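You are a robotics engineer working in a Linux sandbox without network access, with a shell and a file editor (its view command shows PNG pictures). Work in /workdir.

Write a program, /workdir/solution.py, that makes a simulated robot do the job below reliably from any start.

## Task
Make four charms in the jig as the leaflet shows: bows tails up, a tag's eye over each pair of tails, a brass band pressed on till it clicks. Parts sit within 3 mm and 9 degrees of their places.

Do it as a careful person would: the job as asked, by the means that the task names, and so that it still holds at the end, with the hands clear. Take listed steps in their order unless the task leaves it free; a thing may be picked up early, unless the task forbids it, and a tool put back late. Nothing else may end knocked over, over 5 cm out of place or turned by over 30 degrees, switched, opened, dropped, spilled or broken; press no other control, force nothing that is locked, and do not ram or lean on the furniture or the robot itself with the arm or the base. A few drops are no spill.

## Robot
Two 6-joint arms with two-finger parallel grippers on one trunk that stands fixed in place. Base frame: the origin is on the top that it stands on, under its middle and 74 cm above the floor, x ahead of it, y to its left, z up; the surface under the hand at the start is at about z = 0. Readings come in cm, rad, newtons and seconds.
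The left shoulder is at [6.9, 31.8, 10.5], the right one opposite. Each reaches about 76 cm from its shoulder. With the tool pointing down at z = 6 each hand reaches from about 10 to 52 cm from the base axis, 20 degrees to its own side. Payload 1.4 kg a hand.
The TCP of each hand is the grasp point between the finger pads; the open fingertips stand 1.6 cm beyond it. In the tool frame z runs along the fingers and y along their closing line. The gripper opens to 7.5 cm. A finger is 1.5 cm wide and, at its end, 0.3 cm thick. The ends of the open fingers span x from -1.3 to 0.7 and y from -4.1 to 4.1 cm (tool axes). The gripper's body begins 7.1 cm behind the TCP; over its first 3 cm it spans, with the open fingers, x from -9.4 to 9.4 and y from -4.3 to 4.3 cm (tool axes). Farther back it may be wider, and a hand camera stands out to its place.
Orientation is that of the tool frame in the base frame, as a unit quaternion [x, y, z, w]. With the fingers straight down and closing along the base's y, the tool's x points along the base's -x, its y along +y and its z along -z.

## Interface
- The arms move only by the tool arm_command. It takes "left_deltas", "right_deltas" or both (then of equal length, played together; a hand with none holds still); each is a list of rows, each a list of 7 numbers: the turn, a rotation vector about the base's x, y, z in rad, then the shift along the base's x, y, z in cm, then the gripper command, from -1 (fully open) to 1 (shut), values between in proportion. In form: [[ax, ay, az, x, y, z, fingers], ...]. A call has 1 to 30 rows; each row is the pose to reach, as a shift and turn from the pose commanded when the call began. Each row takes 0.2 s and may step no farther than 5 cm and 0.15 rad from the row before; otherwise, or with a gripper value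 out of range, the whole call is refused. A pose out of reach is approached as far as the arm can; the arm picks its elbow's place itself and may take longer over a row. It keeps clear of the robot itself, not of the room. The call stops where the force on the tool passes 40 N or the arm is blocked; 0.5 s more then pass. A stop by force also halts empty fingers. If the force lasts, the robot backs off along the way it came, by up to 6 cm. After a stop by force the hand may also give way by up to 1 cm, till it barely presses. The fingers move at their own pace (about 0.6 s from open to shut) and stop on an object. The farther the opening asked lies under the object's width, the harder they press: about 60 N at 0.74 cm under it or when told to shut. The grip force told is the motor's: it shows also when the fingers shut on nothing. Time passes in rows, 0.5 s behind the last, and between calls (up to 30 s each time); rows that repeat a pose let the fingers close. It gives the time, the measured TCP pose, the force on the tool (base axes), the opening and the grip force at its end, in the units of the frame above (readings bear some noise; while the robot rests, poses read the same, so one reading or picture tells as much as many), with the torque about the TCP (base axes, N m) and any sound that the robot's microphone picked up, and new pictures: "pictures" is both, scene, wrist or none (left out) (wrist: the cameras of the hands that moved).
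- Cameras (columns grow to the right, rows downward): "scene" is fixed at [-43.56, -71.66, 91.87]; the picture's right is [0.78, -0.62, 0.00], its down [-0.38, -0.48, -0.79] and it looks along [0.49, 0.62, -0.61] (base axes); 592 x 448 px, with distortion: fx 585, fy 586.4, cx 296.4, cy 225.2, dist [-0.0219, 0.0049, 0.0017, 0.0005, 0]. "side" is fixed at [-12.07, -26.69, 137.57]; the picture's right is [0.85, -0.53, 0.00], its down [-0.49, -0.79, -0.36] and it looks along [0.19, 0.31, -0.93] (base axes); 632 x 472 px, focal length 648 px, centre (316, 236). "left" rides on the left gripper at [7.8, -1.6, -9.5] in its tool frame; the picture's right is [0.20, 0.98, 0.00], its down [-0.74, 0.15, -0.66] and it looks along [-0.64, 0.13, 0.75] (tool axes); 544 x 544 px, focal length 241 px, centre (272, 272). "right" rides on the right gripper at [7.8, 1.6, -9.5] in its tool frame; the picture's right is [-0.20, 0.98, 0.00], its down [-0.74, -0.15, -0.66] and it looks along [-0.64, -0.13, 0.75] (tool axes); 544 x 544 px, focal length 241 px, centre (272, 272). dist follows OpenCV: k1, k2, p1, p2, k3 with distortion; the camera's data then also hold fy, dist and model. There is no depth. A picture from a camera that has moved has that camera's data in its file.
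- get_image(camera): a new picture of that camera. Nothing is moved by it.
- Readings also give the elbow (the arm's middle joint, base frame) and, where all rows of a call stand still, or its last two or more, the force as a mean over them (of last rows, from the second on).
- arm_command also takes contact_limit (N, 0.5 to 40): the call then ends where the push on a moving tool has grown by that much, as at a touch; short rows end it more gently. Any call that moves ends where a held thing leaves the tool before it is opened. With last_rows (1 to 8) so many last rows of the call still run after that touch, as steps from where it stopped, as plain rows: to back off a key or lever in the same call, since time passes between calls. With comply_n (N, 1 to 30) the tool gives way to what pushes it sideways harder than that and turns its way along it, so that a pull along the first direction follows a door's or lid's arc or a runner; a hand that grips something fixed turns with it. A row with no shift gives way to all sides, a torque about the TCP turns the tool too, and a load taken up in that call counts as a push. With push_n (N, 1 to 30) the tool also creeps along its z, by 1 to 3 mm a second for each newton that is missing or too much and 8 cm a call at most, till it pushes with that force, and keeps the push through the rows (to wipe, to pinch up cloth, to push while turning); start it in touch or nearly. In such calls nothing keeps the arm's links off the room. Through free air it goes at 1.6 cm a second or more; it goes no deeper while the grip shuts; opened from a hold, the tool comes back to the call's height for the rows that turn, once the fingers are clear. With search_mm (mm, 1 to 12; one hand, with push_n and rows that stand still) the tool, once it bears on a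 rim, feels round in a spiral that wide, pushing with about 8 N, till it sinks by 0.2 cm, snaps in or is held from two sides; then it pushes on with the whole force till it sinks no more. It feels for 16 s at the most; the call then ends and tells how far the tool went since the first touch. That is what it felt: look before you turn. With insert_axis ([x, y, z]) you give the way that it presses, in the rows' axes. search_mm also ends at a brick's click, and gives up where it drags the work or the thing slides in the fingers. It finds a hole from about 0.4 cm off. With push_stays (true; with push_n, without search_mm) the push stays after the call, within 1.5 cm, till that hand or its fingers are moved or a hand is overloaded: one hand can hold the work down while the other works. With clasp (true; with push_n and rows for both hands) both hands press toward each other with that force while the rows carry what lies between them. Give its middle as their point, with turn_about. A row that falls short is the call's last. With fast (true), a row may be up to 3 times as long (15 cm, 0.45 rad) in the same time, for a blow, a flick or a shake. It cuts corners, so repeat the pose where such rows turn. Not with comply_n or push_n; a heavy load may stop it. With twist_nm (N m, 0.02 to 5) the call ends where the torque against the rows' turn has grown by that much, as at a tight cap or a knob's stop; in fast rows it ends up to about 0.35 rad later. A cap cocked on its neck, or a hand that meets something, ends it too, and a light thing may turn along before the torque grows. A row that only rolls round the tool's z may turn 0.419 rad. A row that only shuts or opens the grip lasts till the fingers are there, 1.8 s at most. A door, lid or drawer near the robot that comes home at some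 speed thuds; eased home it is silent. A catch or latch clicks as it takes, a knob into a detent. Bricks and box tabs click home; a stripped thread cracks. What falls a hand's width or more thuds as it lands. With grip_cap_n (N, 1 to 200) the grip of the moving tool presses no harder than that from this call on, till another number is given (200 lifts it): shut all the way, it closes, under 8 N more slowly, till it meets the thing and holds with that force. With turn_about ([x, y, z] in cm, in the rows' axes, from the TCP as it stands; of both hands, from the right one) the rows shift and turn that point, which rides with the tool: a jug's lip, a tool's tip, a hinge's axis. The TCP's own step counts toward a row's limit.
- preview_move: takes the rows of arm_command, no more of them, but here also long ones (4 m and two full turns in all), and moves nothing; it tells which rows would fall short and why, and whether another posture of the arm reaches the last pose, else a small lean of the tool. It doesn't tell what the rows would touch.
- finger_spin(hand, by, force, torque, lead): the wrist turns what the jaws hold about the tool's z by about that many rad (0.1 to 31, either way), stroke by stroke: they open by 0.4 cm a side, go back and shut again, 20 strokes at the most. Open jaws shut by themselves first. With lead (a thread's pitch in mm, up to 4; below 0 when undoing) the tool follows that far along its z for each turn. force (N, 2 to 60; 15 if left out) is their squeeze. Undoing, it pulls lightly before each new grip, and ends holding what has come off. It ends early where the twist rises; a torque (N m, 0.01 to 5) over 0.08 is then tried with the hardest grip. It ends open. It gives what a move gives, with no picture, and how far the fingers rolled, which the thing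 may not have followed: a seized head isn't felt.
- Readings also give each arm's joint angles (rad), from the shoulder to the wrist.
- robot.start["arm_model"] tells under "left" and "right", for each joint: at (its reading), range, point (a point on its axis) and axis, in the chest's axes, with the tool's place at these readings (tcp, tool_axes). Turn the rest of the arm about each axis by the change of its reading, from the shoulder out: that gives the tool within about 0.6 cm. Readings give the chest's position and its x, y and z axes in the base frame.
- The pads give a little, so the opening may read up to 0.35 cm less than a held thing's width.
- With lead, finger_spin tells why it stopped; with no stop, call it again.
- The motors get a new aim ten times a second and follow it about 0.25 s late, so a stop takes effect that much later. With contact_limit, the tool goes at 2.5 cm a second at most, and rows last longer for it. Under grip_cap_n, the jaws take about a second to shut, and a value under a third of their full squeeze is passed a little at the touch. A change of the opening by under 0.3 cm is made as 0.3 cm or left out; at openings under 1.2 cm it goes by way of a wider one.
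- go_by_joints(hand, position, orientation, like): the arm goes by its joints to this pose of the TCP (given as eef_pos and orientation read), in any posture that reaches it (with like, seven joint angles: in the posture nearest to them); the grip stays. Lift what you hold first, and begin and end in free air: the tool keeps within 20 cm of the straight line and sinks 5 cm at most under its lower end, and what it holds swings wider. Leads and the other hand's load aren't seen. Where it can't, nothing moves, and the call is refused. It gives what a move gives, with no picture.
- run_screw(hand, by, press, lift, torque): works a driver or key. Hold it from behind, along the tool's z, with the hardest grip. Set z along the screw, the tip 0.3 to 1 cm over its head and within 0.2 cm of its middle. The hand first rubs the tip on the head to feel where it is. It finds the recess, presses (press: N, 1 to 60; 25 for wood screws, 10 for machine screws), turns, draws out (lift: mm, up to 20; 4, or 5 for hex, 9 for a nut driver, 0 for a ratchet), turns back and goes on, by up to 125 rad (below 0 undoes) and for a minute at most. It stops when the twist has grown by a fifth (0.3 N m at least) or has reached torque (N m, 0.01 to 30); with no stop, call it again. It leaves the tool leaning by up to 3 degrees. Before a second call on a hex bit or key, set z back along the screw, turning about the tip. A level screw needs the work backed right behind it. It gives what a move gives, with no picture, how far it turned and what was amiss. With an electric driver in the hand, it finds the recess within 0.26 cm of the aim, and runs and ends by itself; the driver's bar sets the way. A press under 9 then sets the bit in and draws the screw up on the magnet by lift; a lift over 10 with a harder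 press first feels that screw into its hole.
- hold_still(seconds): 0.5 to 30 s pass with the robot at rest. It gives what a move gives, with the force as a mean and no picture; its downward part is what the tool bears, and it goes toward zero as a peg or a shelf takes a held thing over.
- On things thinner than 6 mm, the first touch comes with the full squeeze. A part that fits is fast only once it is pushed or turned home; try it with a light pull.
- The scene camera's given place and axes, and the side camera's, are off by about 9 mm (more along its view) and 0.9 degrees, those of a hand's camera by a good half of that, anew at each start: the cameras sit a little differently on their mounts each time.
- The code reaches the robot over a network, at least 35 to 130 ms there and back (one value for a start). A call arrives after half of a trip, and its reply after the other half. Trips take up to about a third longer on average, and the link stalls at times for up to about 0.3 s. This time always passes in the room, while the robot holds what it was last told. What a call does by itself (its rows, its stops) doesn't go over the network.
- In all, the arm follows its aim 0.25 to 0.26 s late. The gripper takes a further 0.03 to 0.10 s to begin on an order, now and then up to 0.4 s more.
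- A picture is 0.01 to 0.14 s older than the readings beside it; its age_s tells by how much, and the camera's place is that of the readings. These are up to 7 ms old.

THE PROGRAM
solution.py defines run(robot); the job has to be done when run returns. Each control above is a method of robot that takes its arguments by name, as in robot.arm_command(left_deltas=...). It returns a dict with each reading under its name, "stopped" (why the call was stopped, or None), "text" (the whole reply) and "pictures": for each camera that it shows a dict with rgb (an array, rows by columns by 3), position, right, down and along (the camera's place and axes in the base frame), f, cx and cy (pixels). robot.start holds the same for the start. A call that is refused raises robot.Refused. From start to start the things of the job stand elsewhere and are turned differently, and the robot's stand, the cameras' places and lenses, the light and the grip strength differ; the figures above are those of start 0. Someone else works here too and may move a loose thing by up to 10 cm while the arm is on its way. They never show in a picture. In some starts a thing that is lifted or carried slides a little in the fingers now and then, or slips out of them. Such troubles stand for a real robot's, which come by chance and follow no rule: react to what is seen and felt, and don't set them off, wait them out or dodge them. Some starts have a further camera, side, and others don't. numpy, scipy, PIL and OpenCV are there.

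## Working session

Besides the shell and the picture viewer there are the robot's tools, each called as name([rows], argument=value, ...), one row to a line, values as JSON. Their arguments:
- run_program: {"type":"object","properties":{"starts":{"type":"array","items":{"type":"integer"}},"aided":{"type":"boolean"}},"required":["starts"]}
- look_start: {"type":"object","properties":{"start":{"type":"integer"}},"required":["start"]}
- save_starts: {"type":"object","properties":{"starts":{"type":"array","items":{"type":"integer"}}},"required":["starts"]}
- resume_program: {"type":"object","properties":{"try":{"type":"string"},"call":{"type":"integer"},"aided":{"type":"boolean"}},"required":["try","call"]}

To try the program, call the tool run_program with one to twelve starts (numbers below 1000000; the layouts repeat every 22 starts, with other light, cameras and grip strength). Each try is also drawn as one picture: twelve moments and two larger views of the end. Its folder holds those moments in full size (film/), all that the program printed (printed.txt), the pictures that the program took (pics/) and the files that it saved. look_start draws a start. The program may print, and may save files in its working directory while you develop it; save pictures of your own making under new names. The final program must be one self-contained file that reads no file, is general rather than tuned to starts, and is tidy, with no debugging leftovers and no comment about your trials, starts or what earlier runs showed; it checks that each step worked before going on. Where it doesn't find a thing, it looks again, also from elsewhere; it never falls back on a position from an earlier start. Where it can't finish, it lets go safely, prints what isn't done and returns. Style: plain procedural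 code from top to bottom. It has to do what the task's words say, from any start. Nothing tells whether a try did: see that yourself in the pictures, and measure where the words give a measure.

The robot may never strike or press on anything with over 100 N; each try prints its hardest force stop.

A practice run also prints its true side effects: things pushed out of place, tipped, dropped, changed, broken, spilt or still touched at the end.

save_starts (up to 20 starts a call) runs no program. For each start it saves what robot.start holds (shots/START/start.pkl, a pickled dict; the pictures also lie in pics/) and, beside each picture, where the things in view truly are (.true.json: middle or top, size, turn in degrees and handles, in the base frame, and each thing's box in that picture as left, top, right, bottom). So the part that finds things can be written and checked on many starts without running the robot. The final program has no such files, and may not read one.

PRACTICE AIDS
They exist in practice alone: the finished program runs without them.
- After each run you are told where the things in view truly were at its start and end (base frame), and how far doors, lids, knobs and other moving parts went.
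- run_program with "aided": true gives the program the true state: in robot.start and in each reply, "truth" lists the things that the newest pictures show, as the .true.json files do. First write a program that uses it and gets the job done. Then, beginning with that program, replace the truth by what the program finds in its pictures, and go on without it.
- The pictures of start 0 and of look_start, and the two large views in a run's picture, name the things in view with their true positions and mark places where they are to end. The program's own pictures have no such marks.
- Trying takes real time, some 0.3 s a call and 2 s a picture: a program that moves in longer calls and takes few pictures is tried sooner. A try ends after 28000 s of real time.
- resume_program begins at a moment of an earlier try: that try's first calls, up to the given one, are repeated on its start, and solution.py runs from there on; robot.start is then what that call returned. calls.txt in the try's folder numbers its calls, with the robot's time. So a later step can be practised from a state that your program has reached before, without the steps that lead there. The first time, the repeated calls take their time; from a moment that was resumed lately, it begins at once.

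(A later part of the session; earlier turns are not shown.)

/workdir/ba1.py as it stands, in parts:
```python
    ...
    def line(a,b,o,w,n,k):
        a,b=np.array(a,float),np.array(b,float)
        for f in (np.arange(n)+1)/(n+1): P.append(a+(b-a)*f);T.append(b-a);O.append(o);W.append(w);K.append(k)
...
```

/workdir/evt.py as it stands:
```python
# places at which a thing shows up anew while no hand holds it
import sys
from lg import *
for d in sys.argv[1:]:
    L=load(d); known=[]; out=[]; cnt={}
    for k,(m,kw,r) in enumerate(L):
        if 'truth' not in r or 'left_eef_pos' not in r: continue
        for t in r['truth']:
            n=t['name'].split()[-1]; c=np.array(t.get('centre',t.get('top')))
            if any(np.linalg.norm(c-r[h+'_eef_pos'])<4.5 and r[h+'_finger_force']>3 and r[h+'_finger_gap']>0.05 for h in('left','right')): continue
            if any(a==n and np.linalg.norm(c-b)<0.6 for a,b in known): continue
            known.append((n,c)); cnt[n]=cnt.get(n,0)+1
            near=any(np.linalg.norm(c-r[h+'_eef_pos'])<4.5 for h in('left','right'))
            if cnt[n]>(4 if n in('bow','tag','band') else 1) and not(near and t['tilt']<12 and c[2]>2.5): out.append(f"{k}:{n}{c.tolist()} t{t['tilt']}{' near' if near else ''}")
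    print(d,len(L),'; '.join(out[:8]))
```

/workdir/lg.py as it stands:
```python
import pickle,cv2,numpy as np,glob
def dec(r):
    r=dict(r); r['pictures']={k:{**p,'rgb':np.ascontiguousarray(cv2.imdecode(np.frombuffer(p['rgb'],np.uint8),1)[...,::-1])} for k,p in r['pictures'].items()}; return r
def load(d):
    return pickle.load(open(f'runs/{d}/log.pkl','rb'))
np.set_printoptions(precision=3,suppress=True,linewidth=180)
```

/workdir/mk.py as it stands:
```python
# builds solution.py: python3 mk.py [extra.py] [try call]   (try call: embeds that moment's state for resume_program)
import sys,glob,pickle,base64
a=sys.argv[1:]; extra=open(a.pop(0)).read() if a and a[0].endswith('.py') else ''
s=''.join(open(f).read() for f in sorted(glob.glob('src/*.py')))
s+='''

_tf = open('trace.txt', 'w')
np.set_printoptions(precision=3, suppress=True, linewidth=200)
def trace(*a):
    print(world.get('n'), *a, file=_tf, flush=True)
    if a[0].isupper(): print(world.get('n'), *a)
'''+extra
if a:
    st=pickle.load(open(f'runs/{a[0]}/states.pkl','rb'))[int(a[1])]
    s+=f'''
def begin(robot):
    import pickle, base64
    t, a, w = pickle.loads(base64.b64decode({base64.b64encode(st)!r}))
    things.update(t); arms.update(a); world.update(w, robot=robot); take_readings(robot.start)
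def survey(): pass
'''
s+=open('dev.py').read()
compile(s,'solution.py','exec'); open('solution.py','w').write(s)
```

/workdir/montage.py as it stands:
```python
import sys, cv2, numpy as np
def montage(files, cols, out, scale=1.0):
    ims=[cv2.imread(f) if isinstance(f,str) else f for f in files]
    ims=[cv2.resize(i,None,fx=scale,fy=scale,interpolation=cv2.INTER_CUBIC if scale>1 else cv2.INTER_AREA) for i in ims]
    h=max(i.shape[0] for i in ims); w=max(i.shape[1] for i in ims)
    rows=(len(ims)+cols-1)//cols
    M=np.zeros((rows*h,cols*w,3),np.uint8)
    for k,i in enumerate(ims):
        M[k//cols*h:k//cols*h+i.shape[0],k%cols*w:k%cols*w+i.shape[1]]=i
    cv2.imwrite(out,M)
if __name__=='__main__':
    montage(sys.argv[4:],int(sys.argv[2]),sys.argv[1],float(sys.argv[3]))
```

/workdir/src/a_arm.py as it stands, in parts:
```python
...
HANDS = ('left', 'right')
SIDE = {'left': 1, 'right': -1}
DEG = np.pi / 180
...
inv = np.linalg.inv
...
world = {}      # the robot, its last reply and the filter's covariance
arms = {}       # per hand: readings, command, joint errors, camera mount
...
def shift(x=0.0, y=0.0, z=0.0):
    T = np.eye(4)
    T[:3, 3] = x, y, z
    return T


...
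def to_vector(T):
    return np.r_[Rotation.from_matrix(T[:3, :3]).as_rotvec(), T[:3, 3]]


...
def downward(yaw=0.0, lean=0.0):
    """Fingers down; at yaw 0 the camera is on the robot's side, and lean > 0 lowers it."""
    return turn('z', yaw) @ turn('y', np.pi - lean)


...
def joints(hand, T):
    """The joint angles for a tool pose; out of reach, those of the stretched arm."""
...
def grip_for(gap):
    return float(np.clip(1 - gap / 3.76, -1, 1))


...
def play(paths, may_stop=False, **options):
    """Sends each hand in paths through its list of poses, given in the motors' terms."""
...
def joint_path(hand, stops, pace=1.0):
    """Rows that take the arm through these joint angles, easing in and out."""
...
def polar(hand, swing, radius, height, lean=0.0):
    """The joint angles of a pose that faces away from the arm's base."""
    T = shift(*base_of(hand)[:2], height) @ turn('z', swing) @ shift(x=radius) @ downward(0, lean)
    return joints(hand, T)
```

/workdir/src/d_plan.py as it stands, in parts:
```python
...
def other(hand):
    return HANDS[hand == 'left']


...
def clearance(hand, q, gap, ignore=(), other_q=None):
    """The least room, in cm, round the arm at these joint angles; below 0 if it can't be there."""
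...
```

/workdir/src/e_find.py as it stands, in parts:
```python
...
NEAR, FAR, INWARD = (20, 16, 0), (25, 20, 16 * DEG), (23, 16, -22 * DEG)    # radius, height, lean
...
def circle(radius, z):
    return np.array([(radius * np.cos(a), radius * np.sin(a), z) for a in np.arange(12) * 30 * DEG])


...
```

run_program(starts=[45,46,47,49,50,53,55,57,58,60,62,51], aided=true)

```text
start 45: the program ran to its end; ended at 438 s after 306 calls; force stops 0; side effects: none; picture: runs/016_start45/film.png
truly, at the start (base frame, cm): stiff-tailed bow middle [13.5, 44.7, 2.8], turned -74.0 degrees; blank tag middle [19.8, -11.0, 2.0], turned 17.0 degrees; stiff-tailed bow middle [15.4, 37.8, 2.8], turned -74.0 degrees; blank tag middle [21.1, -15.2, 2.0], turned 17.0 degrees; stiff-tailed bow middle [19.6, 46.5, 2.8], turned -74.0 degrees; blank tag middle [22.5, -19.4, 2.0], turned 17.0 degrees; stiff-tailed bow middle [21.6, 39.5, 2.8], turned -74.0 degrees; blank tag middle [23.8, -23.6, 2.0], turned 17.0 degrees; brass crimp band middle [39.2, -9.4, 0.5], turned -51.0 degrees; brass crimp band middle [34.7, 10.6, 0.5], turned 48.0 degrees; brass crimp band middle [33.3, 15.7, 0.5], turned -9.0 degrees; leaflet middle [52.3, 21.0, 13.3], turned -84.0 degrees; tag rest middle [24.7, -16.4, 0.9], turned -73.0 degrees; box of crimp bands middle [63.6, -29.0, 4.0], turned -96.0 degrees; bow holder middle [17.5, 42.1, 0.8], turned -74.0 degrees; red cord cone middle [63.6, 57.0, 8.4], turned -90.0 degrees
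truly, at the end (base frame, cm): stiff-tailed bow middle [26.9, 11.8, 2.8], turned -90.0 degrees; blank tag middle [25.1, 24.8, 2.8], turned 0.0 degrees; stiff-tailed bow middle [26.9, 5.0, 2.8], turned -90.0 degrees; blank tag middle [25.0, 18.3, 2.8], turned -1.0 degrees; stiff-tailed bow middle [26.9, 18.3, 2.8], turned -89.0 degrees; blank tag middle [25.0, 11.8, 2.8], turned 0.0 degrees; stiff-tailed bow middle [26.9, 24.9, 2.8], turned -90.0 degrees; blank tag middle [25.1, 5.1, 2.8], turned -1.0 degrees; bow holder middle [17.5, 42.1, 0.8], turned -74.0 degrees; tag rest middle [24.7, -16.4, 0.9], turned -73.0 degrees; tape measure middle [13.6, -87.2, 0.9], turned -90.0 degrees; dish middle [27.1, -86.0, 1.3], turned 0.0 degrees
55 TROUBLE band 0 the band is not where it was
calls 307 real 1533 cpu 49

start 46: the program ran to its end; ended at 365 s after 262 calls; force stops 0; side effects: none; picture: runs/016_start46/film.png
truly, at the start (base frame, cm): stiff-tailed bow middle [29.5, 57.1, 2.8], turned -78.0 degrees; blank tag middle [30.2, 10.1, 2.0], turned 2.0 degrees; stiff-tailed bow middle [31.0, 50.0, 2.8], turned -78.0 degrees; blank tag middle [30.4, 5.7, 2.0], turned 2.0 degrees; stiff-tailed bow middle [35.7, 58.4, 2.8], turned -78.0 degrees; blank tag middle [30.6, 1.3, 2.0], turned 2.0 degrees; stiff-tailed bow middle [37.2, 51.4, 2.8], turned -78.0 degrees; blank tag middle [30.7, -3.1, 2.0], turned 2.0 degrees; brass crimp band middle [15.9, 21.1, 1.3], turned -2.0 degrees; brass crimp band middle [27.6, 38.3, 0.5], turned 91.0 degrees; brass crimp band middle [26.8, 22.4, 0.5], turned -112.0 degrees; brass crimp band middle [30.0, 24.7, 0.5], turned 18.0 degrees; leaflet middle [52.2, 30.2, 13.3], turned -90.0 degrees; box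 of crimp bands middle [58.6, -19.0, 4.0], turned -96.0 degrees; bow holder middle [33.3, 54.2, 0.8], turned -78.0 degrees; tag rest middle [33.5, 3.6, 0.9], turned -88.0 degrees
truly, at the end (base frame, cm): stiff-tailed bow middle [21.9, 28.3, 2.8], turned -90.0 degrees; blank tag middle [20.1, 34.9, 2.8], turned 0.0 degrees; stiff-tailed bow middle [21.9, 34.9, 2.8], turned -90.0 degrees; blank tag middle [20.0, 28.3, 2.8], turned 0.0 degrees; stiff-tailed bow middle [21.9, 15.1, 2.8], turned -90.0 degrees; blank tag middle [20.0, 21.7, 2.8], turned 1.0 degrees; stiff-tailed bow middle [21.9, 21.7, 2.8], turned -90.0 degrees; blank tag middle [20.0, 15.1, 2.8], turned 0.0 degrees; brass crimp band middle [21.9, 15.1, 3.5], turned 133.0 degrees; brass crimp band middle [21.9, 28.3, 3.5], turned 84.0 degrees; brass crimp band middle [21.9, 21.7, 3.5], turned -114.0 degrees; brass crimp band middle [21.9, 34.9, 3.5], turned 42.0 degrees; bow holder middle [33.3, 54.2, 0.8], turned -78.0 degrees; dish middle [22.1, -76.0, 1.3], turned 0.0 degrees; tape measure middle [8.6, -77.2, 0.9], turned -90.0 degrees; leaflet middle [52.2, 30.2, 13.3], turned -90.0 degrees
20 RELAY band 13
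calls 263 real 1366 cpu 49

start 47: the program ran to its end; ended at 480 s after 291 calls; force stops 0; side effects: none; picture: runs/016_start47/film.png
truly, at the start (base frame, cm): stiff-tailed bow middle [13.7, 6.8, 2.8], turned -122.0 degrees; blank tag middle [17.1, -37.3, 2.0], turned 0.0 degrees; stiff-tailed bow middle [9.8, 0.7, 2.8], turned -122.0 degrees; blank tag middle [17.2, -41.7, 2.0], turned 0.0 degrees; stiff-tailed bow middle [19.1, 3.4, 2.8], turned -122.0 degrees; blank tag middle [17.2, -46.1, 2.0], turned 0.0 degrees; stiff-tailed bow middle [15.2, -2.7, 2.8], turned -122.0 degrees; blank tag middle [17.2, -50.5, 2.0], turned 0.0 degrees; brass crimp band middle [33.5, -54.0, 0.5], turned -3.0 degrees; brass crimp band middle [16.1, -12.9, 0.5], turned -177.0 degrees; brass crimp band middle [33.7, -43.6, 0.5], turned -175.0 degrees; brass crimp band middle [32.4, -22.6, 0.5], turned 178.0 degrees; tag rest middle [20.2, -43.8, 0.9], turned -90.0 degrees; red cord cone middle [63.6, 27.0, 8.4], turned -90.0 degrees; bow holder middle [14.5, 2.0, 0.8], turned -122.0 degrees; leaflet middle [49.7, -9.2, 13.3], turned -102.0 degrees
truly, at the end (base frame, cm): stiff-tailed bow middle [26.9, -5.0, 2.8], turned 91.0 degrees; blank tag middle [17.1, -37.3, 2.0], turned 0.0 degrees; stiff-tailed bow middle [26.9, -24.9, 2.8], turned 89.0 degrees; blank tag middle [25.0, -5.1, 2.8], turned 1.0 degrees; stiff-tailed bow middle [26.9, -18.3, 2.8], turned 90.0 degrees; blank tag middle [25.0, -11.7, 2.8], turned 0.0 degrees; stiff-tailed bow middle [26.9, -11.7, 2.8], turned 90.0 degrees; blank tag middle [25.1, -18.2, 2.8], turned 0.0 degrees; brass crimp band middle [26.9, -11.7, 3.5], turned 55.0 degrees; brass crimp band middle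 [16.1, -12.9, 0.5], turned -177.0 degrees; brass crimp band middle [26.9, -18.3, 3.5], turned -132.0 degrees; brass crimp band middle [26.9, -5.0, 3.5], turned 146.0 degrees; tag rest middle [20.2, -43.8, 0.9], turned -90.0 degrees; bow holder middle [14.5, 2.0, 0.8], turned -122.0 degrees; red cord cone middle [63.6, 27.0, 8.4], turned -90.0 degrees
131 TROUBLE bow 3 the bow did not stay in its seat
145 TROUBLE bow 3 the band is not where it was
152 TROUBLE bow 3 no bow within reach was found
166 TROUBLE bow 3 the band is not where it was
173 TROUBLE bow 3 no bow within reach was found
187 TROUBLE bow 3 the band is not where it was
Charm 4 has no bow: the band is not where it was.
Not done: the bow of charm 4, the tag of charm 4, the band of charm 4.
calls 292 real 1572 cpu 73

start 49: the program ran to its end; ended at 410 s after 290 calls; force stops 0; side effects: none; picture: runs/016_start49/film.png
truly, at the start (base frame, cm): stiff-tailed bow middle [24.5, 36.1, 2.8], turned -65.0 degrees; blank tag middle [22.7, -18.8, 2.0], turned -21.0 degrees; stiff-tailed bow middle [27.5, 29.6, 2.8], turned -65.0 degrees; blank tag middle [21.1, -22.9, 2.0], turned -21.0 degrees; stiff-tailed bow middle [30.3, 38.8, 2.8], turned -65.0 degrees; blank tag middle [19.6, -27.0, 2.0], turned -21.0 degrees; stiff-tailed bow middle [33.3, 32.2, 2.8], turned -65.0 degrees; blank tag middle [18.0, -31.1, 2.0], turned -21.0 degrees; brass crimp band middle [33.1, -5.0, 0.5], turned 41.0 degrees; brass crimp band middle [51.5, -23.9, 0.5], turned 145.0 degrees; brass crimp band middle [36.9, -24.6, 0.5], turned 9.0 degrees; brass crimp band middle [34.3, 10.1, 0.5], turned -177.0 degrees; bow holder middle [28.9, 34.2, 0.8], turned -65.0 degrees; tag rest middle [23.2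, -26.0, 0.9], turned -111.0 degrees; leaflet middle [52.3, 6.4, 13.3], turned -98.0 degrees; box of crimp bands middle [63.6, -39.0, 4.0], turned -96.0 degrees
truly, at the end (base frame, cm): stiff-tailed bow middle [26.9, 8.3, 2.8], turned -90.0 degrees; blank tag middle [25.0, 14.9, 2.8], turned 1.0 degrees; stiff-tailed bow middle [26.9, -4.8, 2.8], turned -90.0 degrees; blank tag middle [25.0, 1.7, 2.8], turned -1.0 degrees; stiff-tailed bow middle [26.9, 14.9, 2.8], turned -90.0 degrees; blank tag middle [25.0, 8.3, 2.8], turned 1.0 degrees; stiff-tailed bow middle [26.9, 1.7, 2.8], turned -90.0 degrees; blank tag middle [25.0, -4.9, 2.8], turned 0.0 degrees; brass crimp band middle [26.9, 8.3, 3.5], turned 159.0 degrees; brass crimp band middle [26.9, -4.8, 3.5], turned 172.0 degrees; brass crimp band middle [26.9, 1.7, 3.5], turned 7.0 degrees; brass crimp band middle [26.9, 14.9, 3.5], turned -165.0 degrees; bow holder middle [28.8, 34.2, 0.8], turned -65.0 degrees; tag rest middle [23.2, -26.0, 0.9], turned -111.0 degrees
257 BLOCKED band 16 1.6 [0.065 0.058 0.639] 0.01 0.01
266 BLOCKED band 16 1.6 [0.029 0.13  0.648] 0.01 0.01
calls 291 real 1484 cpu 42

start 50: the program ran to its end; ended at 366 s after 271 calls; force stops 0; side effects: none; picture: runs/016_start50/film.png
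truly, at the start (base frame, cm): stiff-tailed bow middle [19.3, 14.3, 2.8], turned -77.0 degrees; blank tag middle [16.8, -39.2, 2.0], turned -20.0 degrees; stiff-tailed bow middle [20.8, 7.3, 2.8], turned -77.0 degrees; blank tag middle [15.4, -43.4, 2.0], turned -20.0 degrees; stiff-tailed bow middle [25.5, 15.7, 2.8], turned -77.0 degrees; blank tag middle [13.9, -47.5, 2.0], turned -20.0 degrees; stiff-tailed bow middle [27.1, 8.7, 2.8], turned -77.0 degrees; blank tag middle [12.4, -51.6, 2.0], turned -20.0 degrees; brass crimp band middle [17.8, -64.0, 0.5], turned 11.0 degrees; brass crimp band middle [39.2, -43.9, 0.5], turned -9.0 degrees; brass crimp band middle [33.2, -16.5, 0.5], turned -9.0 degrees; brass crimp band middle [33.2, -19.7, 0.5], turned 120.0 degrees; leaflet middle [57.1, -14.0, 13.3], turned -96.0 degrees; red cord cone middle [63.6, 27.0, 8.4], turned -90.0 degrees; bow holder middle [23.2, 11.5, 0.8], turned -77.0 degrees; tag rest middle [17.4, -46.4, 0.9], turned -110.0 degrees
truly, at the end (base frame, cm): stiff-tailed bow middle [26.9, -18.3, 2.8], turned -90.0 degrees; blank tag middle [25.0, -24.9, 2.8], turned -1.0 degrees; stiff-tailed bow middle [26.9, -5.1, 2.8], turned -90.0 degrees; blank tag middle [25.1, -5.1, 2.8], turned 0.0 degrees; stiff-tailed bow middle [26.9, -24.9, 2.8], turned -90.0 degrees; blank tag middle [25.0, -11.7, 2.8], turned 0.0 degrees; stiff-tailed bow middle [26.9, -11.7, 2.8], turned -90.0 degrees; blank tag middle [25.0, -18.3, 2.8], turned -1.0 degrees; brass crimp band middle [26.9, -24.9, 3.5], turned 100.0 degrees; brass crimp band middle [26.9, -18.3, 3.5], turned 37.0 degrees; brass crimp band middle [26.9, -5.1, 3.5], turned -24.0 degrees; brass crimp band middle [26.9, -11.7, 3.5], turned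 126.0 degrees; tag rest middle [17.4, -46.4, 0.9], turned -110.0 degrees; bow holder middle [23.1, 11.5, 0.8], turned -77.0 degrees; red cord cone middle [63.6, 27.0, 8.4], turned -90.0 degrees
calls 272 real 1384 cpu 43

start 53: the program ran to its end; ended at 404 s after 281 calls; force stops 0; side effects: none; picture: runs/016_start53/film.png
truly, at the start (base frame, cm): stiff-tailed bow middle [18.4, 44.8, 2.8], turned -56.0 degrees; blank tag middle [12.6, -8.6, 2.0], turned 3.0 degrees; stiff-tailed bow middle [22.4, 38.8, 2.8], turned -56.0 degrees; blank tag middle [12.8, -13.0, 2.0], turned 3.0 degrees; stiff-tailed bow middle [23.7, 48.3, 2.8], turned -56.0 degrees; blank tag middle [13.1, -17.4, 2.0], turned 3.0 degrees; stiff-tailed bow middle [27.7, 42.4, 2.8], turned -56.0 degrees; blank tag middle [13.3, -21.8, 2.0], turned 3.0 degrees; brass crimp band middle [5.1, -14.2, 0.5], turned 91.0 degrees; brass crimp band middle [11.8, 16.1, 0.5], turned 12.0 degrees; brass crimp band middle [29.4, 16.6, 0.5], turned -149.0 degrees; brass crimp band middle [36.5, -23.0, 0.5], turned 30.0 degrees; bow holder middle [23.0, 43.6, 0.8], turned -56.0 degrees; box of crimp bands middle [58.6, -29.0, 4.0], turned -96.0 degrees; leaflet middle [44.1, 2.7, 13.3], turned -97.0 degrees; tag rest middle [16.0, -15.0, 0.9], turned -87.0 degrees
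truly, at the end (base frame, cm): stiff-tailed bow middle [21.9, 5.1, 2.8], turned -90.0 degrees; blank tag middle [20.0, 24.9, 2.8], turned 0.0 degrees; stiff-tailed bow middle [21.9, 18.3, 2.8], turned -90.0 degrees; blank tag middle [20.0, 18.3, 2.8], turned 0.0 degrees; stiff-tailed bow middle [21.9, 11.8, 2.8], turned -90.0 degrees; blank tag middle [20.1, 11.7, 2.8], turned 1.0 degrees; stiff-tailed bow middle [21.9, 24.9, 2.8], turned -90.0 degrees; blank tag middle [20.0, 5.1, 2.8], turned -1.0 degrees; brass crimp band middle [21.9, 18.3, 3.5], turned 75.0 degrees; brass crimp band middle [21.9, 5.1, 3.5], turned 26.0 degrees; brass crimp band middle [21.9, 24.9, 3.5], turned -107.0 degrees; brass crimp band middle [21.9, 11.8, 3.5], turned 40.0 degrees; bow holder middle [23.0, 43.6, 0.8], turned -56.0 degrees; tag rest middle [16.0, -15.0, 0.9], turned -87.0 degrees; dish middle [22.1, -86.0, 1.3], turned 0.0 degrees
calls 282 real 1476 cpu 43

start 55: the program ran to its end; ended at 372 s after 275 calls; force stops 0; side effects: none; picture: runs/016_start55/film.png
truly, at the start (base frame, cm): stiff-tailed bow middle [12.8, 8.8, 2.8], turned -61.0 degrees; blank tag middle [29.9, -38.0, 2.0], turned 1.0 degrees; stiff-tailed bow middle [16.3, 2.6, 2.8], turned -61.0 degrees; blank tag middle [30.0, -42.4, 2.0], turned 1.0 degrees; stiff-tailed bow middle [18.4, 12.0, 2.8], turned -61.0 degrees; blank tag middle [30.1, -46.8, 2.0], turned 1.0 degrees; stiff-tailed bow middle [21.9, 5.7, 2.8], turned -61.0 degrees; blank tag middle [30.3, -51.2, 2.0], turned 1.0 degrees; brass crimp band middle [36.2, -31.3, 0.5], turned 132.0 degrees; brass crimp band middle [33.3, -26.5, 0.5], turned 125.0 degrees; brass crimp band middle [28.9, -24.7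, 1.3], turned 66.0 degrees; leaflet middle [51.7, -7.1, 13.3], turned -98.0 degrees; red cord cone middle [63.6, 27.0, 8.4], turned -90.0 degrees; tag rest middle [33.1, -44.5, 0.9], turned -89.0 degrees; bow holder middle [17.4, 7.3, 0.8], turned -61.0 degrees
truly, at the end (base frame, cm): stiff-tailed bow middle [26.9, -18.3, 2.8], turned -90.0 degrees; blank tag middle [25.0, -5.1, 2.8], turned -1.0 degrees; stiff-tailed bow middle [26.9, -11.7, 2.8], turned -90.0 degrees; blank tag middle [25.1, -11.7, 2.8], turned 0.0 degrees; stiff-tailed bow middle [26.9, -24.9, 2.8], turned -90.0 degrees; blank tag middle [25.1, -18.3, 2.8], turned -1.0 degrees; stiff-tailed bow middle [26.9, -5.1, 2.8], turned -90.0 degrees; blank tag middle [25.1, -24.9, 2.8], turned -1.0 degrees; tag rest middle [33.1, -44.5, 0.9], turned -89.0 degrees; bow holder middle [17.4, 7.2, 0.8], turned -61.0 degrees; red cord cone middle [63.6, 27.0, 8.4], turned -90.0 degrees
17 RELAY band 13
calls 276 real 1391 cpu 51

start 57: the program ran to its end; ended at 396 s after 283 calls; force stops 0; side effects: none; picture: runs/016_start57/film.png
truly, at the start (base frame, cm): stiff-tailed bow middle [30.3, 56.3, 2.8], turned -123.0 degrees; blank tag middle [12.8, -4.4, 2.0], turned -4.0 degrees; stiff-tailed bow middle [26.4, 50.2, 2.8], turned -123.0 degrees; blank tag middle [12.5, -8.8, 2.0], turned -4.0 degrees; stiff-tailed bow middle [35.7, 52.8, 2.8], turned -123.0 degrees; blank tag middle [12.2, -13.2, 2.0], turned -4.0 degrees; stiff-tailed bow middle [31.8, 46.7, 2.8], turned -123.0 degrees; blank tag middle [11.9, -17.6, 2.0], turned -4.0 degrees; brass crimp band middle [42.0, -12.3, 0.5], turned 44.0 degrees; brass crimp band middle [24.5, 17.8, 1.3], turned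 -95.0 degrees; brass crimp band middle [41.2, 20.8, 0.5], turned -4.0 degrees; brass crimp band middle [27.5, -0.7, 0.5], turned 139.0 degrees; bow holder middle [31.1, 51.5, 0.8], turned -123.0 degrees; box of crimp bands middle [63.6, -24.0, 4.0], turned -96.0 degrees; tag rest middle [15.3, -11.2, 0.9], turned -94.0 degrees; leaflet middle [55.4, 12.0, 13.3], turned -86.0 degrees
truly, at the end (base frame, cm): stiff-tailed bow middle [26.9, 10.2, 2.8], turned -90.0 degrees; blank tag middle [25.0, 23.3, 2.8], turned 0.0 degrees; stiff-tailed bow middle [26.9, 16.7, 2.8], turned -90.0 degrees; blank tag middle [25.1, 29.9, 2.8], turned 0.0 degrees; stiff-tailed bow middle [26.9, 23.3, 2.8], turned -90.0 degrees; blank tag middle [25.1, 16.7, 2.8], turned 0.0 degrees; stiff-tailed bow middle [26.9, 29.9, 2.8], turned -90.0 degrees; blank tag middle [25.1, 10.1, 2.8], turned 0.0 degrees; brass crimp band middle [26.9, 10.2, 3.5], turned 35.0 degrees; brass crimp band middle [26.9, 16.7, 3.5], turned -111.0 degrees; brass crimp band middle [26.9, 23.3, 3.5], turned 55.0 degrees; brass crimp band middle [26.9, 29.9, 3.5], turned -159.0 degrees; bow holder middle [31.0, 51.4, 0.8], turned -122.0 degrees; dish middle [27.1, -81.0, 1.3], turned 0.0 degrees; tag rest middle [15.3, -11.2, 0.9], turned -94.0 degrees
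19 RELAY band 13
calls 284 real 1455 cpu 45

start 58: the program ran to its end; ended at 548 s after 338 calls; force stops 0; side effects: none; picture: runs/016_start58/film.png
truly, at the start (base frame, cm): stiff-tailed bow middle [11.4, 51.9, 2.8], turned -108.0 degrees; blank tag middle [14.2, -5.1, 2.0], turned -20.0 degrees; stiff-tailed bow middle [9.2, 45.0, 2.8], turned -108.0 degrees; blank tag middle [12.7, -9.2, 2.0], turned -20.0 degrees; stiff-tailed bow middle [17.5, 49.9, 2.8], turned -108.0 degrees; blank tag middle [11.2, -13.4, 2.0], turned -20.0 degrees; stiff-tailed bow middle [15.3, 43.1, 2.8], turned -108.0 degrees; blank tag middle [9.7, -17.5, 2.0], turned -20.0 degrees; brass crimp band middle [9.2, 17.9, 0.5], turned -40.0 degrees; brass crimp band middle [15.7, -15.7, 1.3], turned 126.0 degrees; brass crimp band middle [19.5, -4.9, 1.3], turned -20.0 degrees; brass crimp band middle [32.6, 16.9, 0.5], turned -68.0 degrees; leaflet middle [49.0, 20.7, 13.3], turned -96.0 degrees; box of crimp bands middle [58.6, -24.0, 4.0], turned -96.0 degrees; tag rest middle [14.8, -12.3, 0.9], turned -110.0 degrees; bow holder middle [13.4, 47.5, 0.8], turned -108.0 degrees
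truly, at the end (base frame, cm): stiff-tailed bow middle [21.9, 10.1, 2.8], turned 90.0 degrees; blank tag middle [20.0, 29.9, 2.8], turned 0.0 degrees; stiff-tailed bow middle [21.9, 16.7, 2.8], turned 90.0 degrees; blank tag middle [20.0, 23.3, 2.8], turned 0.0 degrees; stiff-tailed bow middle [21.9, 23.3, 2.8], turned -90.0 degrees; blank tag middle [20.0, 16.7, 2.8], turned -1.0 degrees; stiff-tailed bow middle [21.9, 29.8, 2.8], turned -90.0 degrees; blank tag middle [9.7, -17.5, 2.0], turned -20.0 degrees; brass crimp band middle [21.9, 16.7, 3.5], turned 83.0 degrees; brass crimp band middle [21.9, 23.3, 3.5], turned 43.0 degrees; brass crimp band middle [21.9, 29.8, 3.5], turned -8.0 degrees; bow holder middle [13.4, 47.5, 0.8], turned -108.0 degrees; tape measure middle [8.6, -82.2, 0.9], turned -90.0 degrees; dish middle [22.1, -81.0, 1.3], turned 0.0 degrees
172 TROUBLE tag 3 the arm was stopped
192 TROUBLE tag 3 the arm was stopped
206 TROUBLE tag 3 the arm was stopped
226 TROUBLE tag 3 the arm was stopped
240 TROUBLE tag 3 the arm was stopped
260 TROUBLE tag 3 the arm was stopped
Charm 4 has no tag: the arm was stopped.
291 TROUBLE band 2 the arm was stopped
Not done: the tag of charm 4, the band of charm 4.
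calls 339 real 1682 cpu 57

start 60: the program ran to its end; ended at 550 s after 338 calls; force stops 0; side effects: none; picture: runs/016_start60/film.png
truly, at the start (base frame, cm): stiff-tailed bow middle [12.4, 19.6, 2.8], turned -127.0 degrees; blank tag middle [19.1, -39.7, 2.0], turned -7.0 degrees; stiff-tailed bow middle [8.1, 13.8, 2.8], turned -127.0 degrees; blank tag middle [18.6, -44.1, 2.0], turned -7.0 degrees; stiff-tailed bow middle [17.5, 15.7, 2.8], turned -127.0 degrees; blank tag middle [18.0, -48.4, 2.0], turned -7.0 degrees; stiff-tailed bow middle [13.2, 10.0, 2.8], turned -127.0 degrees; blank tag middle [17.5, -52.8, 2.0], turned -7.0 degrees; brass crimp band middle [28.6, -18.8, 1.3], turned -165.0 degrees; brass crimp band middle [33.8, -42.8, 0.5], turned 34.0 degrees; brass crimp band middle [34.6, -50.5, 0.5], turned -27.0 degrees; brass crimp band middle [34.7, -23.3, 0.5], turned 178.0 degrees; leaflet middle [52.2, -26.8, 13.3], turned -99.0 degrees; red cord cone middle [63.6, 27.0, 8.4], turned -90.0 degrees; tag rest middle [21.3, -46.6, 0.9], turned -97.0 degrees; bow holder middle [12.8, 14.8, 0.8], turned -127.0 degrees
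truly, at the end (base frame, cm): stiff-tailed bow middle [26.9, -24.8, 2.8], turned 90.0 degrees; blank tag middle [25.0, -11.7, 2.8], turned -1.0 degrees; stiff-tailed bow middle [26.9, -18.2, 2.8], turned -90.0 degrees; blank tag middle [25.0, -5.1, 2.8], turned -1.0 degrees; stiff-tailed bow middle [26.9, -5.1, 2.8], turned -90.0 degrees; blank tag middle [25.0, -18.2, 2.8], turned 0.0 degrees; stiff-tailed bow middle [26.9, -11.6, 2.8], turned -90.0 degrees; blank tag middle [25.0, -24.8, 2.8], turned 0.0 degrees; brass crimp band middle [26.9, -11.6, 3.5], turned -161.0 degrees; brass crimp band middle [26.9, -5.1, 3.5], turned 177.0 degrees; tag rest middle [21.3, -46.6, 0.9], turned -97.0 degrees; bow holder middle [12.8, 14.8, 0.8], turned -127.0 degrees; red cord cone middle [63.6, 27.0, 8.4], turned -90.0 degrees
18 RELAY band 13
128 BLOCKED bow 2 0.3 [0.169 0.039 0.679] -0.0 -0.0
274 LYING band 15
275 REPLAN band 15
276 TROUBLE band 3 the band is not where it was
290 TROUBLE band 3 the band is not where it was
299 TROUBLE band 3 the band is not where it was
313 TROUBLE band 3 the band is not where it was
322 TROUBLE band 3 the band is not where it was
336 TROUBLE band 3 the band is not where it was
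Charm 4 has no band: the band is not where it was.
Not done: the band of charm 4.
calls 339 real 1800 cpu 72

start 62: the program ran to its end; ended at 557 s after 323 calls; force stops 0; side effects: none; picture: runs/016_start62/film.png
truly, at the start (base frame, cm): stiff-tailed bow middle [19.8, 36.3, 2.8], turned -107.0 degrees; blank tag middle [34.2, -18.1, 2.0], turned -16.0 degrees; stiff-tailed bow middle [17.7, 29.4, 2.8], turned -107.0 degrees; blank tag middle [33.0, -22.3, 2.0], turned -16.0 degrees; stiff-tailed bow middle [25.9, 34.4, 2.8], turned -107.0 degrees; blank tag middle [31.8, -26.5, 2.0], turned -16.0 degrees; stiff-tailed bow middle [23.8, 27.5, 2.8], turned -107.0 degrees; blank tag middle [30.6, -30.8, 2.0], turned -16.0 degrees; brass crimp band middle [30.0, -12.4, 0.5], turned 81.0 degrees; brass crimp band middle [25.9, -9.2, 1.3], turned 10.0 degrees; brass crimp band middle [16.2, 11.2, 0.5], turned 9.0 degrees; brass crimp band middle [17.6, -21.2, 0.5], turned 174.0 degrees; tag rest middle [35.3, -25.2, 0.9], turned -106.0 degrees; leaflet middle [49.9, 12.3, 13.3], turned -107.0 degrees; bow holder middle [21.8, 31.9, 0.8], turned -107.0 degrees; box of crimp bands middle [63.6, -39.0, 4.0], turned -96.0 degrees
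truly, at the end (base frame, cm): stiff-tailed bow middle [26.9, 1.7, 2.8], turned -90.0 degrees; blank tag middle [34.2, -18.1, 2.0], turned -16.0 degrees; stiff-tailed bow middle [17.7, 29.4, 2.8], turned -107.0 degrees; blank tag middle [25.0, 1.8, 2.8], turned 1.0 degrees; stiff-tailed bow middle [26.9, 14.9, 2.8], turned -90.0 degrees; blank tag middle [25.0, 8.3, 2.8], turned 0.0 degrees; stiff-tailed bow middle [26.9, 8.3, 2.8], turned -90.0 degrees; blank tag middle [25.0, 14.9, 2.8], turned 1.0 degrees; brass crimp band middle [26.9, 8.3, 3.5], turned -23.0 degrees; brass crimp band middle [26.9, 14.9, 3.5], turned -65.0 degrees; brass crimp band middle [26.9, 1.7, 3.5], turned 54.0 degrees; brass crimp band middle [17.6, -21.2, 0.5], turned 174.0 degrees; bow holder middle [21.8, 31.9, 0.8], turned -107.0 degrees; tag rest middle [35.3, -25.2, 0.9], turned -106.0 degrees
14 LYING band 15
15 REPLAN band 15
17 TROUBLE bow 0 the band is not where it was
41 RELAY band 17
81 BLOCKED tag 8 1.0 [0.294 0.254 0.97 ] 0.0 0.04
157 TROUBLE bow 3 no way leads to the bow
174 TROUBLE bow 3 no way leads to the bow
184 TROUBLE bow 3 no way leads to the bow
201 TROUBLE bow 3 no way leads to the bow
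211 TROUBLE bow 3 no way leads to the bow
228 TROUBLE bow 3 no way leads to the bow
Charm 4 has no bow: no way leads to the bow.
Not done: the bow of charm 4, the tag of charm 4, the band of charm 4.
calls 324 real 1681 cpu 67

start 51: the program ran to its end; ended at 385 s after 273 calls; force stops 0; side effects: none; picture: runs/016_start51/film.png
truly, at the start (base frame, cm): stiff-tailed bow middle [24.2, 30.9, 2.8], turned -123.0 degrees; blank tag middle [25.4, -29.9, 2.0], turned -23.0 degrees; stiff-tailed bow middle [20.3, 24.8, 2.8], turned -123.0 degrees; blank tag middle [23.7, -34.0, 2.0], turned -23.0 degrees; stiff-tailed bow middle [29.6, 27.4, 2.8], turned -123.0 degrees; blank tag middle [21.9, -38.0, 2.0], turned -23.0 degrees; stiff-tailed bow middle [25.7, 21.3, 2.8], turned -123.0 degrees; blank tag middle [20.2, -42.1, 2.0], turned -23.0 degrees; brass crimp band middle [32.6, -16.9, 0.5], turned 128.0 degrees; brass crimp band middle [9.0, -0.6, 0.5], turned 5.0 degrees; brass crimp band middle [41.4, -49.4, 0.5], turned 38.0 degrees; leaflet middle [49.9, -9.9, 13.3], turned -94.0 degrees; bow holder middle [25.0, 26.1, 0.8], turned -123.0 degrees; tag rest middle [25.6, -37.2, 0.9], turned -113.0 degrees; red cord cone middle [63.6, 37.0, 8.4], turned -90.0 degrees; box of crimp bands middle [63.6, -49.0, 4.0], turned -96.0 degrees
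truly, at the end (base frame, cm): stiff-tailed bow middle [26.9, -8.2, 2.8], turned -90.0 degrees; blank tag middle [25.0, -8.3, 2.8], turned 0.0 degrees; stiff-tailed bow middle [26.9, -14.9, 2.8], turned -90.0 degrees; blank tag middle [25.0, 4.9, 2.8], turned 0.0 degrees; stiff-tailed bow middle [26.9, -1.7, 2.8], turned -90.0 degrees; blank tag middle [25.0, -14.9, 2.8], turned 0.0 degrees; stiff-tailed bow middle [26.9, 5.0, 2.8], turned -90.0 degrees; blank tag middle [25.0, -1.7, 2.8], turned 0.0 degrees; brass crimp band middle [26.9, -1.7, 3.5], turned 112.0 degrees; brass crimp band middle [26.9, 5.0, 3.5], turned -124.0 degrees; brass crimp band middle [26.9, -8.2, 3.5], turned 82.0 degrees; tag rest middle [25.6, -37.2, 0.9], turned -113.0 degrees; bow holder middle [24.9, 26.1, 0.8], turned -123.0 degrees; red cord cone middle [63.6, 37.0, 8.4], turned -90.0 degrees
calls 274 real 1418 cpu 49
```

```bash
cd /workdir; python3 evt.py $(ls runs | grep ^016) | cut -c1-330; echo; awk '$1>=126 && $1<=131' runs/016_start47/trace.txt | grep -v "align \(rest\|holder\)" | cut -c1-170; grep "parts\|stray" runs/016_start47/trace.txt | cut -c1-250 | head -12
```

```text
016_start45 307 54:band[34.9, 11.7, 0.5] t0; 55:band[36.2, 19.5, 0.5] t0
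016_start46 263 24:band[29.4, 30.4, 0.5] t0 near
016_start47 292 
016_start49 291 
016_start50 272 
016_start51 274 
016_start53 282 
016_start55 276 22:band[32.8, -16.9, 0.5] t0 near
016_start57 284 23:band[35.1, 20.4, 0.5] t0 near
016_start58 339 
016_start60 339 22:band[34.7, -15.7, 0.5] t0 near; 274:band[34.7, -41.6, 0.5] t0; 275:band[38.3, -36.4, 0.5] t0
016_start62 324 46:band[33.3, 5.0, 0.5] t0 near

126 align jig 166 0.93 4.0 [-0.     0.001  0.004 -0.061  0.033 -0.065] [0.002 0.002 0.001 0.006 0.007 0.018]
126 down bow 2 0.6 [-0.011 -0.022  0.046] [-3.7 -1.3 -1. ]
127 align jig 165 0.93 0.6 [ 0.     0.    -0.     0.008  0.025 -0.008] [0.002 0.002 0.001 0.006 0.007 0.017]
127 down bow 2 0.3 [-0.031 -0.024  0.015] [ 2.5 -0.9  1. ]
128 align jig 160 0.92 1.3 [-0.001  0.     0.002 -0.025 -0.028 -0.023] [0.002 0.002 0.001 0.006 0.007 0.017]
128 down bow 2 0 [-0.022 -0.029 -0.   ] [-1.2 -0.4  2.2]
129 align jig 158 0.92 0.2 [-0.     0.     0.     0.002 -0.005  0.   ] [0.001 0.002 0.001 0.006 0.006 0.014]
129 align bow 2 20 0.25 8.3 [-0.001 -0.001 -0.    -0.28   0.119 -0.004] [0.004 0.004 0.02  0.014 0.03  0.021]
131 align jig 200 0.94 1.5 [-0.002  0.005 -0.003 -0.15  -0.094 -0.033] [0.002 0.003 0.001 0.008 0.009 0.027]
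131 align bow 2 25 0.36 1.0 [ 0.001 -0.    -0.     0.018 -0.102  0.004] [0.004 0.004 0.02  0.015 0.027 0.029]
131 result bow 2 False [-0.     0.     0.     0.002  0.002 -0.   ]
131 TROUBLE bow 3 the bow did not stay in its seat
131 travel right [ 17.472 -13.617  16.   ] 1
6 parts band [(array([ 16. , -12.7,   0. ]), 1), (array([ 32.1, -22.9,   0. ]), 6), (array([ 33.1, -43.5,   0. ]), 1), (array([ 32.4, -54.1,   0. ]), 2)]
10 parts band [(array([ 15.9, -13.1,   0. ]), 1), (array([ 31.6, -23.1,   0. ]), 6), (array([ 32.3, -43.7,   0. ]), 3), (array([ 31.7, -53.9,   0. ]), 4)]
143 stray bow [ 26.399 -24.998   1.6  ] 0.56690836
143 stray bow [ 26.746 -25.567   1.6  ] 0.38599664
143 stray bow [ 26.48  -23.567   1.6  ] 0.44750142
143 stray bow [ 26.766 -24.871   1.6  ] 0.49188238
143 stray bow [ 26.897 -24.811   1.6  ] 0.43463254
143 stray bow [ 26.501 -24.829   1.6  ] 0.51505935
143 parts bow []
143 parts band [(array([ 15.9, -12.8,   0. ]), 4), (array([ 33.1, -43.5,   0. ]), 6), (array([27.4, -4. ,  1.6]), 2), (array([ 32.1, -53.6,   0. ]), 5)]
152 stray bow [ 26.467 -25.054   1.6  ] 0.5324846
152 stray bow [ 26.575 -24.733   1.6  ] 0.48671997
```

```bash
cd /workdir && python3 - <<'EOF' | cut -c1-330
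from lg import *
import re
L=load('016_start58')
for k in (171,172,192,290,291):
    r=L[k][2]; h='left' if 'left_deltas' in L[k][1] else 'right'
    print(k,h,len(L[k][1][h+'_deltas']),r[h+'_eef_pos'],r[h+'_orientation'],r[h+'_joint angles'],r['stopped'],[l for l in r['text'].split('\n') if 'reach' in l or 'short' in l])
EOF
grep -v " align " runs/016_start58/trace.txt | awk '($1>=166 && $1<=173)||($1>=283&&$1<=292)' | cut -c1-150
```

```text
171 right 10 [9.83, -18.27, 10.8] [0.18, 0.983, -0.014, -0.022] [0.874, -0.524, 0.0, 2.285, 1.426, 1.546, 1.236] None []
172 right 2 [9.85, -18.22, 7.68] [0.18, 0.983, -0.013, -0.023] [0.876, -0.522, 0.0, 2.409, 1.299, 1.545, 1.237] None ["right hand out of reach, approached as far as the arm can: row 2 (row 2: the arm would meet the robot's body; short by 0.5 cm and 0.0 rad)"]
192 right 2 [9.78, -18.32, 7.56] [0.178, 0.984, -0.016, -0.025] [0.873, -0.515, 0.0, 2.41, 1.3, 1.543, 1.23] None ["right hand out of reach, approached as far as the arm can: row 2 (row 2: the arm would meet the robot's body; short by 0.5 cm and 0.0 rad)"]
290 left 3 [9.4, 18.0, 6.1] [0.93, 0.367, 0.001, 0.003] [1.564, -0.473, 0.0, 2.438, 1.171, 1.576, -0.824] None []
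291 left 2 [9.45, 18.01, 5.96] [0.93, 0.368, 0.001, 0.003] [1.56, -0.473, 0.0, 2.443, 1.166, 1.576, -0.827] None ["left hand out of reach, approached as far as the arm can: row 1 (row 1: the arm would meet the robot's body; short by 1.0 cm and 0.0 rad)"]
166 track True [ 0.086 -0.007  1.346] 0.012611838956110087
166 down tag 3 0 [ 0.074  0.04  -0.016] [ 1.3 -0.6  2.8]
169 result tag 3 True [ 0.     0.004  0.001  0.082  0.048 -0.017]
169 plan tag 4 3 right 0.751671516334467 [ 0.  0. -1.] [20.439 10.138  2.588]
169 travel left [12.84  48.794 16.   ] 1
170 travel right [ 10.485 -17.674  10.5  ] 1
172 TROUBLE tag 3 the arm was stopped
283 press [ 0.1 -0.4 23.3] [21.94 23.44  4.84] False
284 press [ 0.5 -0.2 26.6] [21.83 23.48  4.58] True
284 pressed 26.6 True
288 result band 16 True [-0.    -0.001  0.     0.054 -0.004  0.001]
288 plan band 15 2 left 0.411173341816946 [-0. -0. -1.] [22.269 16.814  2.874]
288 travel left [ 9.328 17.797 10.5  ] 2
290 miss [-0.05   0.181  0.161] [ 0.6 -2.4  2.4] ['jig', 'band 15']
290 bore band 15 0.1208092
291 TROUBLE band 2 the arm was stopped
```

```bash
cd /workdir && ls runs/016_start58/film | head -20; python3 - <<'EOF'
from lg import *
L=load('016_start58')
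r=dec(L[0][2]); ims=[cv2.resize(r['pictures'][c]['rgb'][...,::-1],None,fx=1.3,fy=1.3)[:580] for c in ('scene','side') if c in r['pictures']]
cv2.imwrite('v/a.png',np.hstack(ims))
EOF
```

```text
00_0s.png
01_31s.png
02_53s.png
03_87s.png
04_112s.png
05_150s.png
06_187s.png
07_233s.png
08_292s.png
09_380s.png
10_476s.png
11_548s.png
```

View /workdir/v/a.png

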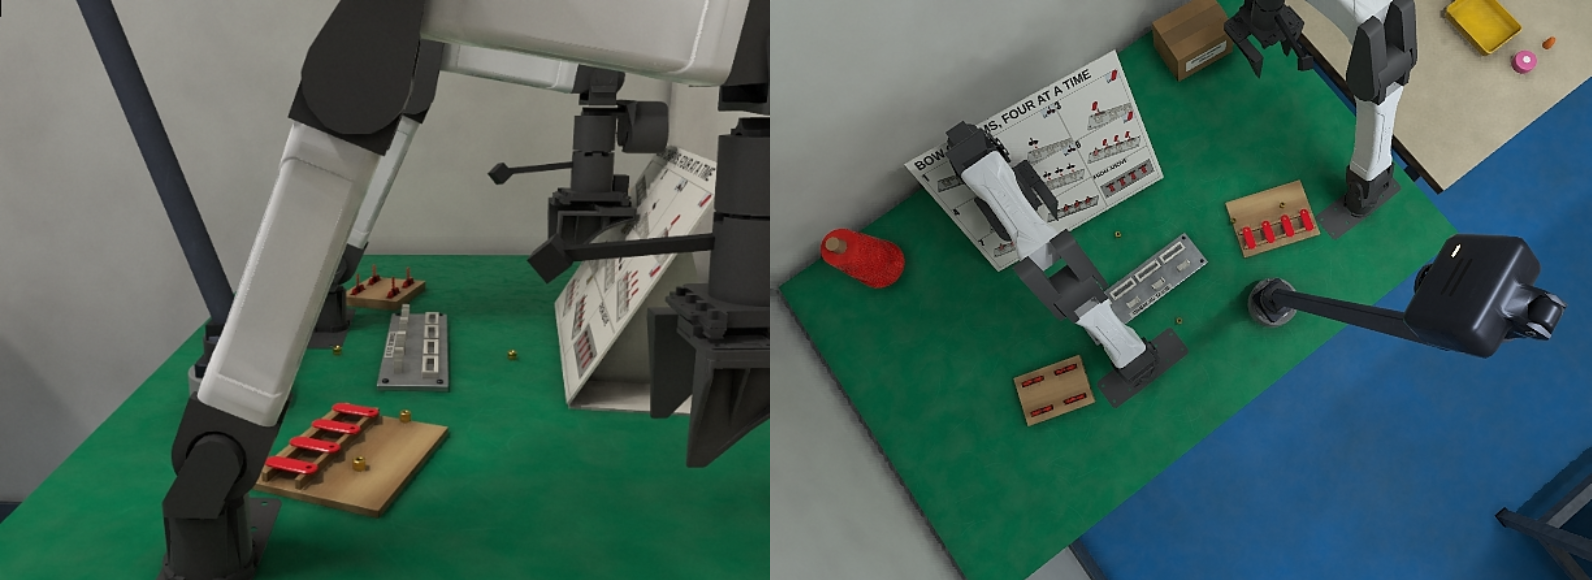

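```bash
cd /workdir && cat > x_prev.py <<'EOF'

def run(robot):
    import pickle
    begin(robot)
    world['left edge'] = 100
    out = []
    rng = np.random.default_rng(2)
    def ask(hand, T, gap, tag):
        aim = arms[hand]['aim']
        row = [*map(float, to_vector(T @ inv(aim))[:3]), *map(float, (T - aim)[:3, 3]), grip_for(gap)]
        try: text = robot.preview_move(**{hand + '_deltas': [row]})['text']
        except robot.Refused as e: text = 'REFUSED ' + str(e)
        out.append((hand, T, joints(hand, T), gap, text, tag, arms[other(hand)]['q']))
    gap = 2.6
    for h in HANDS: arms[h]['grip'] = grip_for(gap)
    play({hand: joint_path(hand, [polar(hand, 0.0, *NEAR)]) for hand in HANDS})
    for hand, swing, ys, count in (('right', 50, (-24, 3), 380), ('left', -50, (-3, 24), 220), ('right', -50, (-50, -36), 120)):
        play({h: joint_path(h, [polar(h, swing * DEG if h == hand else 0.0, *NEAR)]) for h in HANDS})
        n = 0
        while n < count:
            T = shift(rng.uniform(2, 17), rng.uniform(*ys), rng.choice([2.2, 2.2, 4, 7, 10.5])) @ downward(rng.uniform(-3.1, 3.1), rng.choice([0, rng.uniform(-30, 30)]) * DEG)
            if clearance(hand, joints(hand, T), gap) < 0: continue
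            n += 1
            ask(hand, T, gap, 'self')
    pickle.dump(out, open('prev.pkl', 'wb'))
EOF
python3 mk.py x_prev.py
```

```text
(no output)
```

run_program(starts=[58], aided=true)

```text
start 58: the program ran to its end; ended at 55 s after 725 calls; force stops 0; side effects: none; picture: runs/017_start58/film.png
truly, at the start (base frame, cm): stiff-tailed bow middle [11.4, 51.9, 2.8], turned -108.0 degrees; blank tag middle [14.2, -5.1, 2.0], turned -20.0 degrees; stiff-tailed bow middle [9.2, 45.0, 2.8], turned -108.0 degrees; blank tag middle [12.7, -9.2, 2.0], turned -20.0 degrees; stiff-tailed bow middle [17.5, 49.9, 2.8], turned -108.0 degrees; blank tag middle [11.2, -13.4, 2.0], turned -20.0 degrees; stiff-tailed bow middle [15.3, 43.1, 2.8], turned -108.0 degrees; blank tag middle [9.7, -17.5, 2.0], turned -20.0 degrees; brass crimp band middle [9.2, 17.9, 0.5], turned -40.0 degrees; brass crimp band middle [15.7, -15.7, 1.3], turned 126.0 degrees; brass crimp band middle [19.5, -4.9, 1.3], turned -20.0 degrees; brass crimp band middle [32.6, 16.9, 0.5], turned -68.0 degrees; leaflet middle [49.0, 20.7, 13.3], turned -96.0 degrees; box of crimp bands middle [58.6, -24.0, 4.0], turned -96.0 degrees; tag rest middle [14.8, -12.3, 0.9], turned -110.0 degrees; bow holder middle [13.4, 47.5, 0.8], turned -108.0 degrees
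truly, at the end (base frame, cm): stiff-tailed bow middle [11.4, 51.9, 2.8], turned -108.0 degrees; blank tag middle [14.2, -5.1, 2.0], turned -20.0 degrees; stiff-tailed bow middle [9.2, 45.0, 2.8], turned -108.0 degrees; blank tag middle [12.7, -9.2, 2.0], turned -20.0 degrees; stiff-tailed bow middle [17.5, 49.9, 2.8], turned -108.0 degrees; blank tag middle [11.2, -13.4, 2.0], turned -20.0 degrees; stiff-tailed bow middle [15.3, 43.1, 2.8], turned -108.0 degrees; blank tag middle [9.7, -17.5, 2.0], turned -20.0 degrees; brass crimp band middle [32.6, 16.9, 0.5], turned -68.0 degrees; leaflet middle [49.0, 20.7, 13.3], turned -96.0 degrees; bow holder middle [13.4, 47.5, 0.8], turned -108.0 degrees; tag rest middle [14.8, -12.3, 0.9], turned -110.0 degrees; dish middle [22.1, -81.0, 1.3], turned 0.0 degrees; tape measure middle [8.6, -82.2, 0.9], turned -90.0 degrees
calls 726 real 197 cpu 4
```

```bash
cd /workdir && cat > t11.py <<'EOF'
from lib import *
import collections,re
o=pickle.load(open('runs/017_start58/prev.pkl','rb'))
print(collections.Counter(re.sub(r'-?\d+(\.\d+)?','N',x[4])[:150].split(' hand ')[-1] for x in o))
im=np.full((760,1500,3),255,np.uint8)
for h,T,q,gap,t,tag,oq in o:
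    col=(0,160,0) if 'every' in t else (0,0,255) if 'no clear' in t and 'body' in t else (255,0,0)
    p=T[:3,3]; y=abs(p[1]) if p[1]*SIDE[h]>0 else -abs(p[1]); x0={2.2:20,4:380,7:740,10.5:1100}[round(p[2],1)]
    u=(int(x0+p[0]*16),int(50+y*14)); cv2.circle(im,u,3,col,-1); d=T[:2,0]*[1,SIDE[h]]; cv2.line(im,u,(int(u[0]+d[0]*12),int(u[1]+d[1]*12)),col)
for x0 in (20,380,740,1100):
    cv2.rectangle(im,(int(x0+1.5*16),int(50+19.5*14)),(int(x0+10.5*16),int(50+40.5*14)),(0,0,0)); cv2.circle(im,(x0,50),4,0,-1)
cv2.imwrite('v/a.png',im)
EOF
python3 t11.py | cut -c1-900
```

```text
Counter({'every row is in reach': 671, "would fall short: row N (row N: the arm would meet the robot's body; short by N cm and N rad; no clear posture reaches the last pose from h": 34, "would fall short: row N (row N: the arm would meet the robot's body; short by N cm and N rad; no clear posture reaches the last pose from he": 14, 'would fall short: row N (row N: joint N at its end (N is at the shoulder); short by N cm and N rad; no clear posture reaches the last pose ': 1})
```

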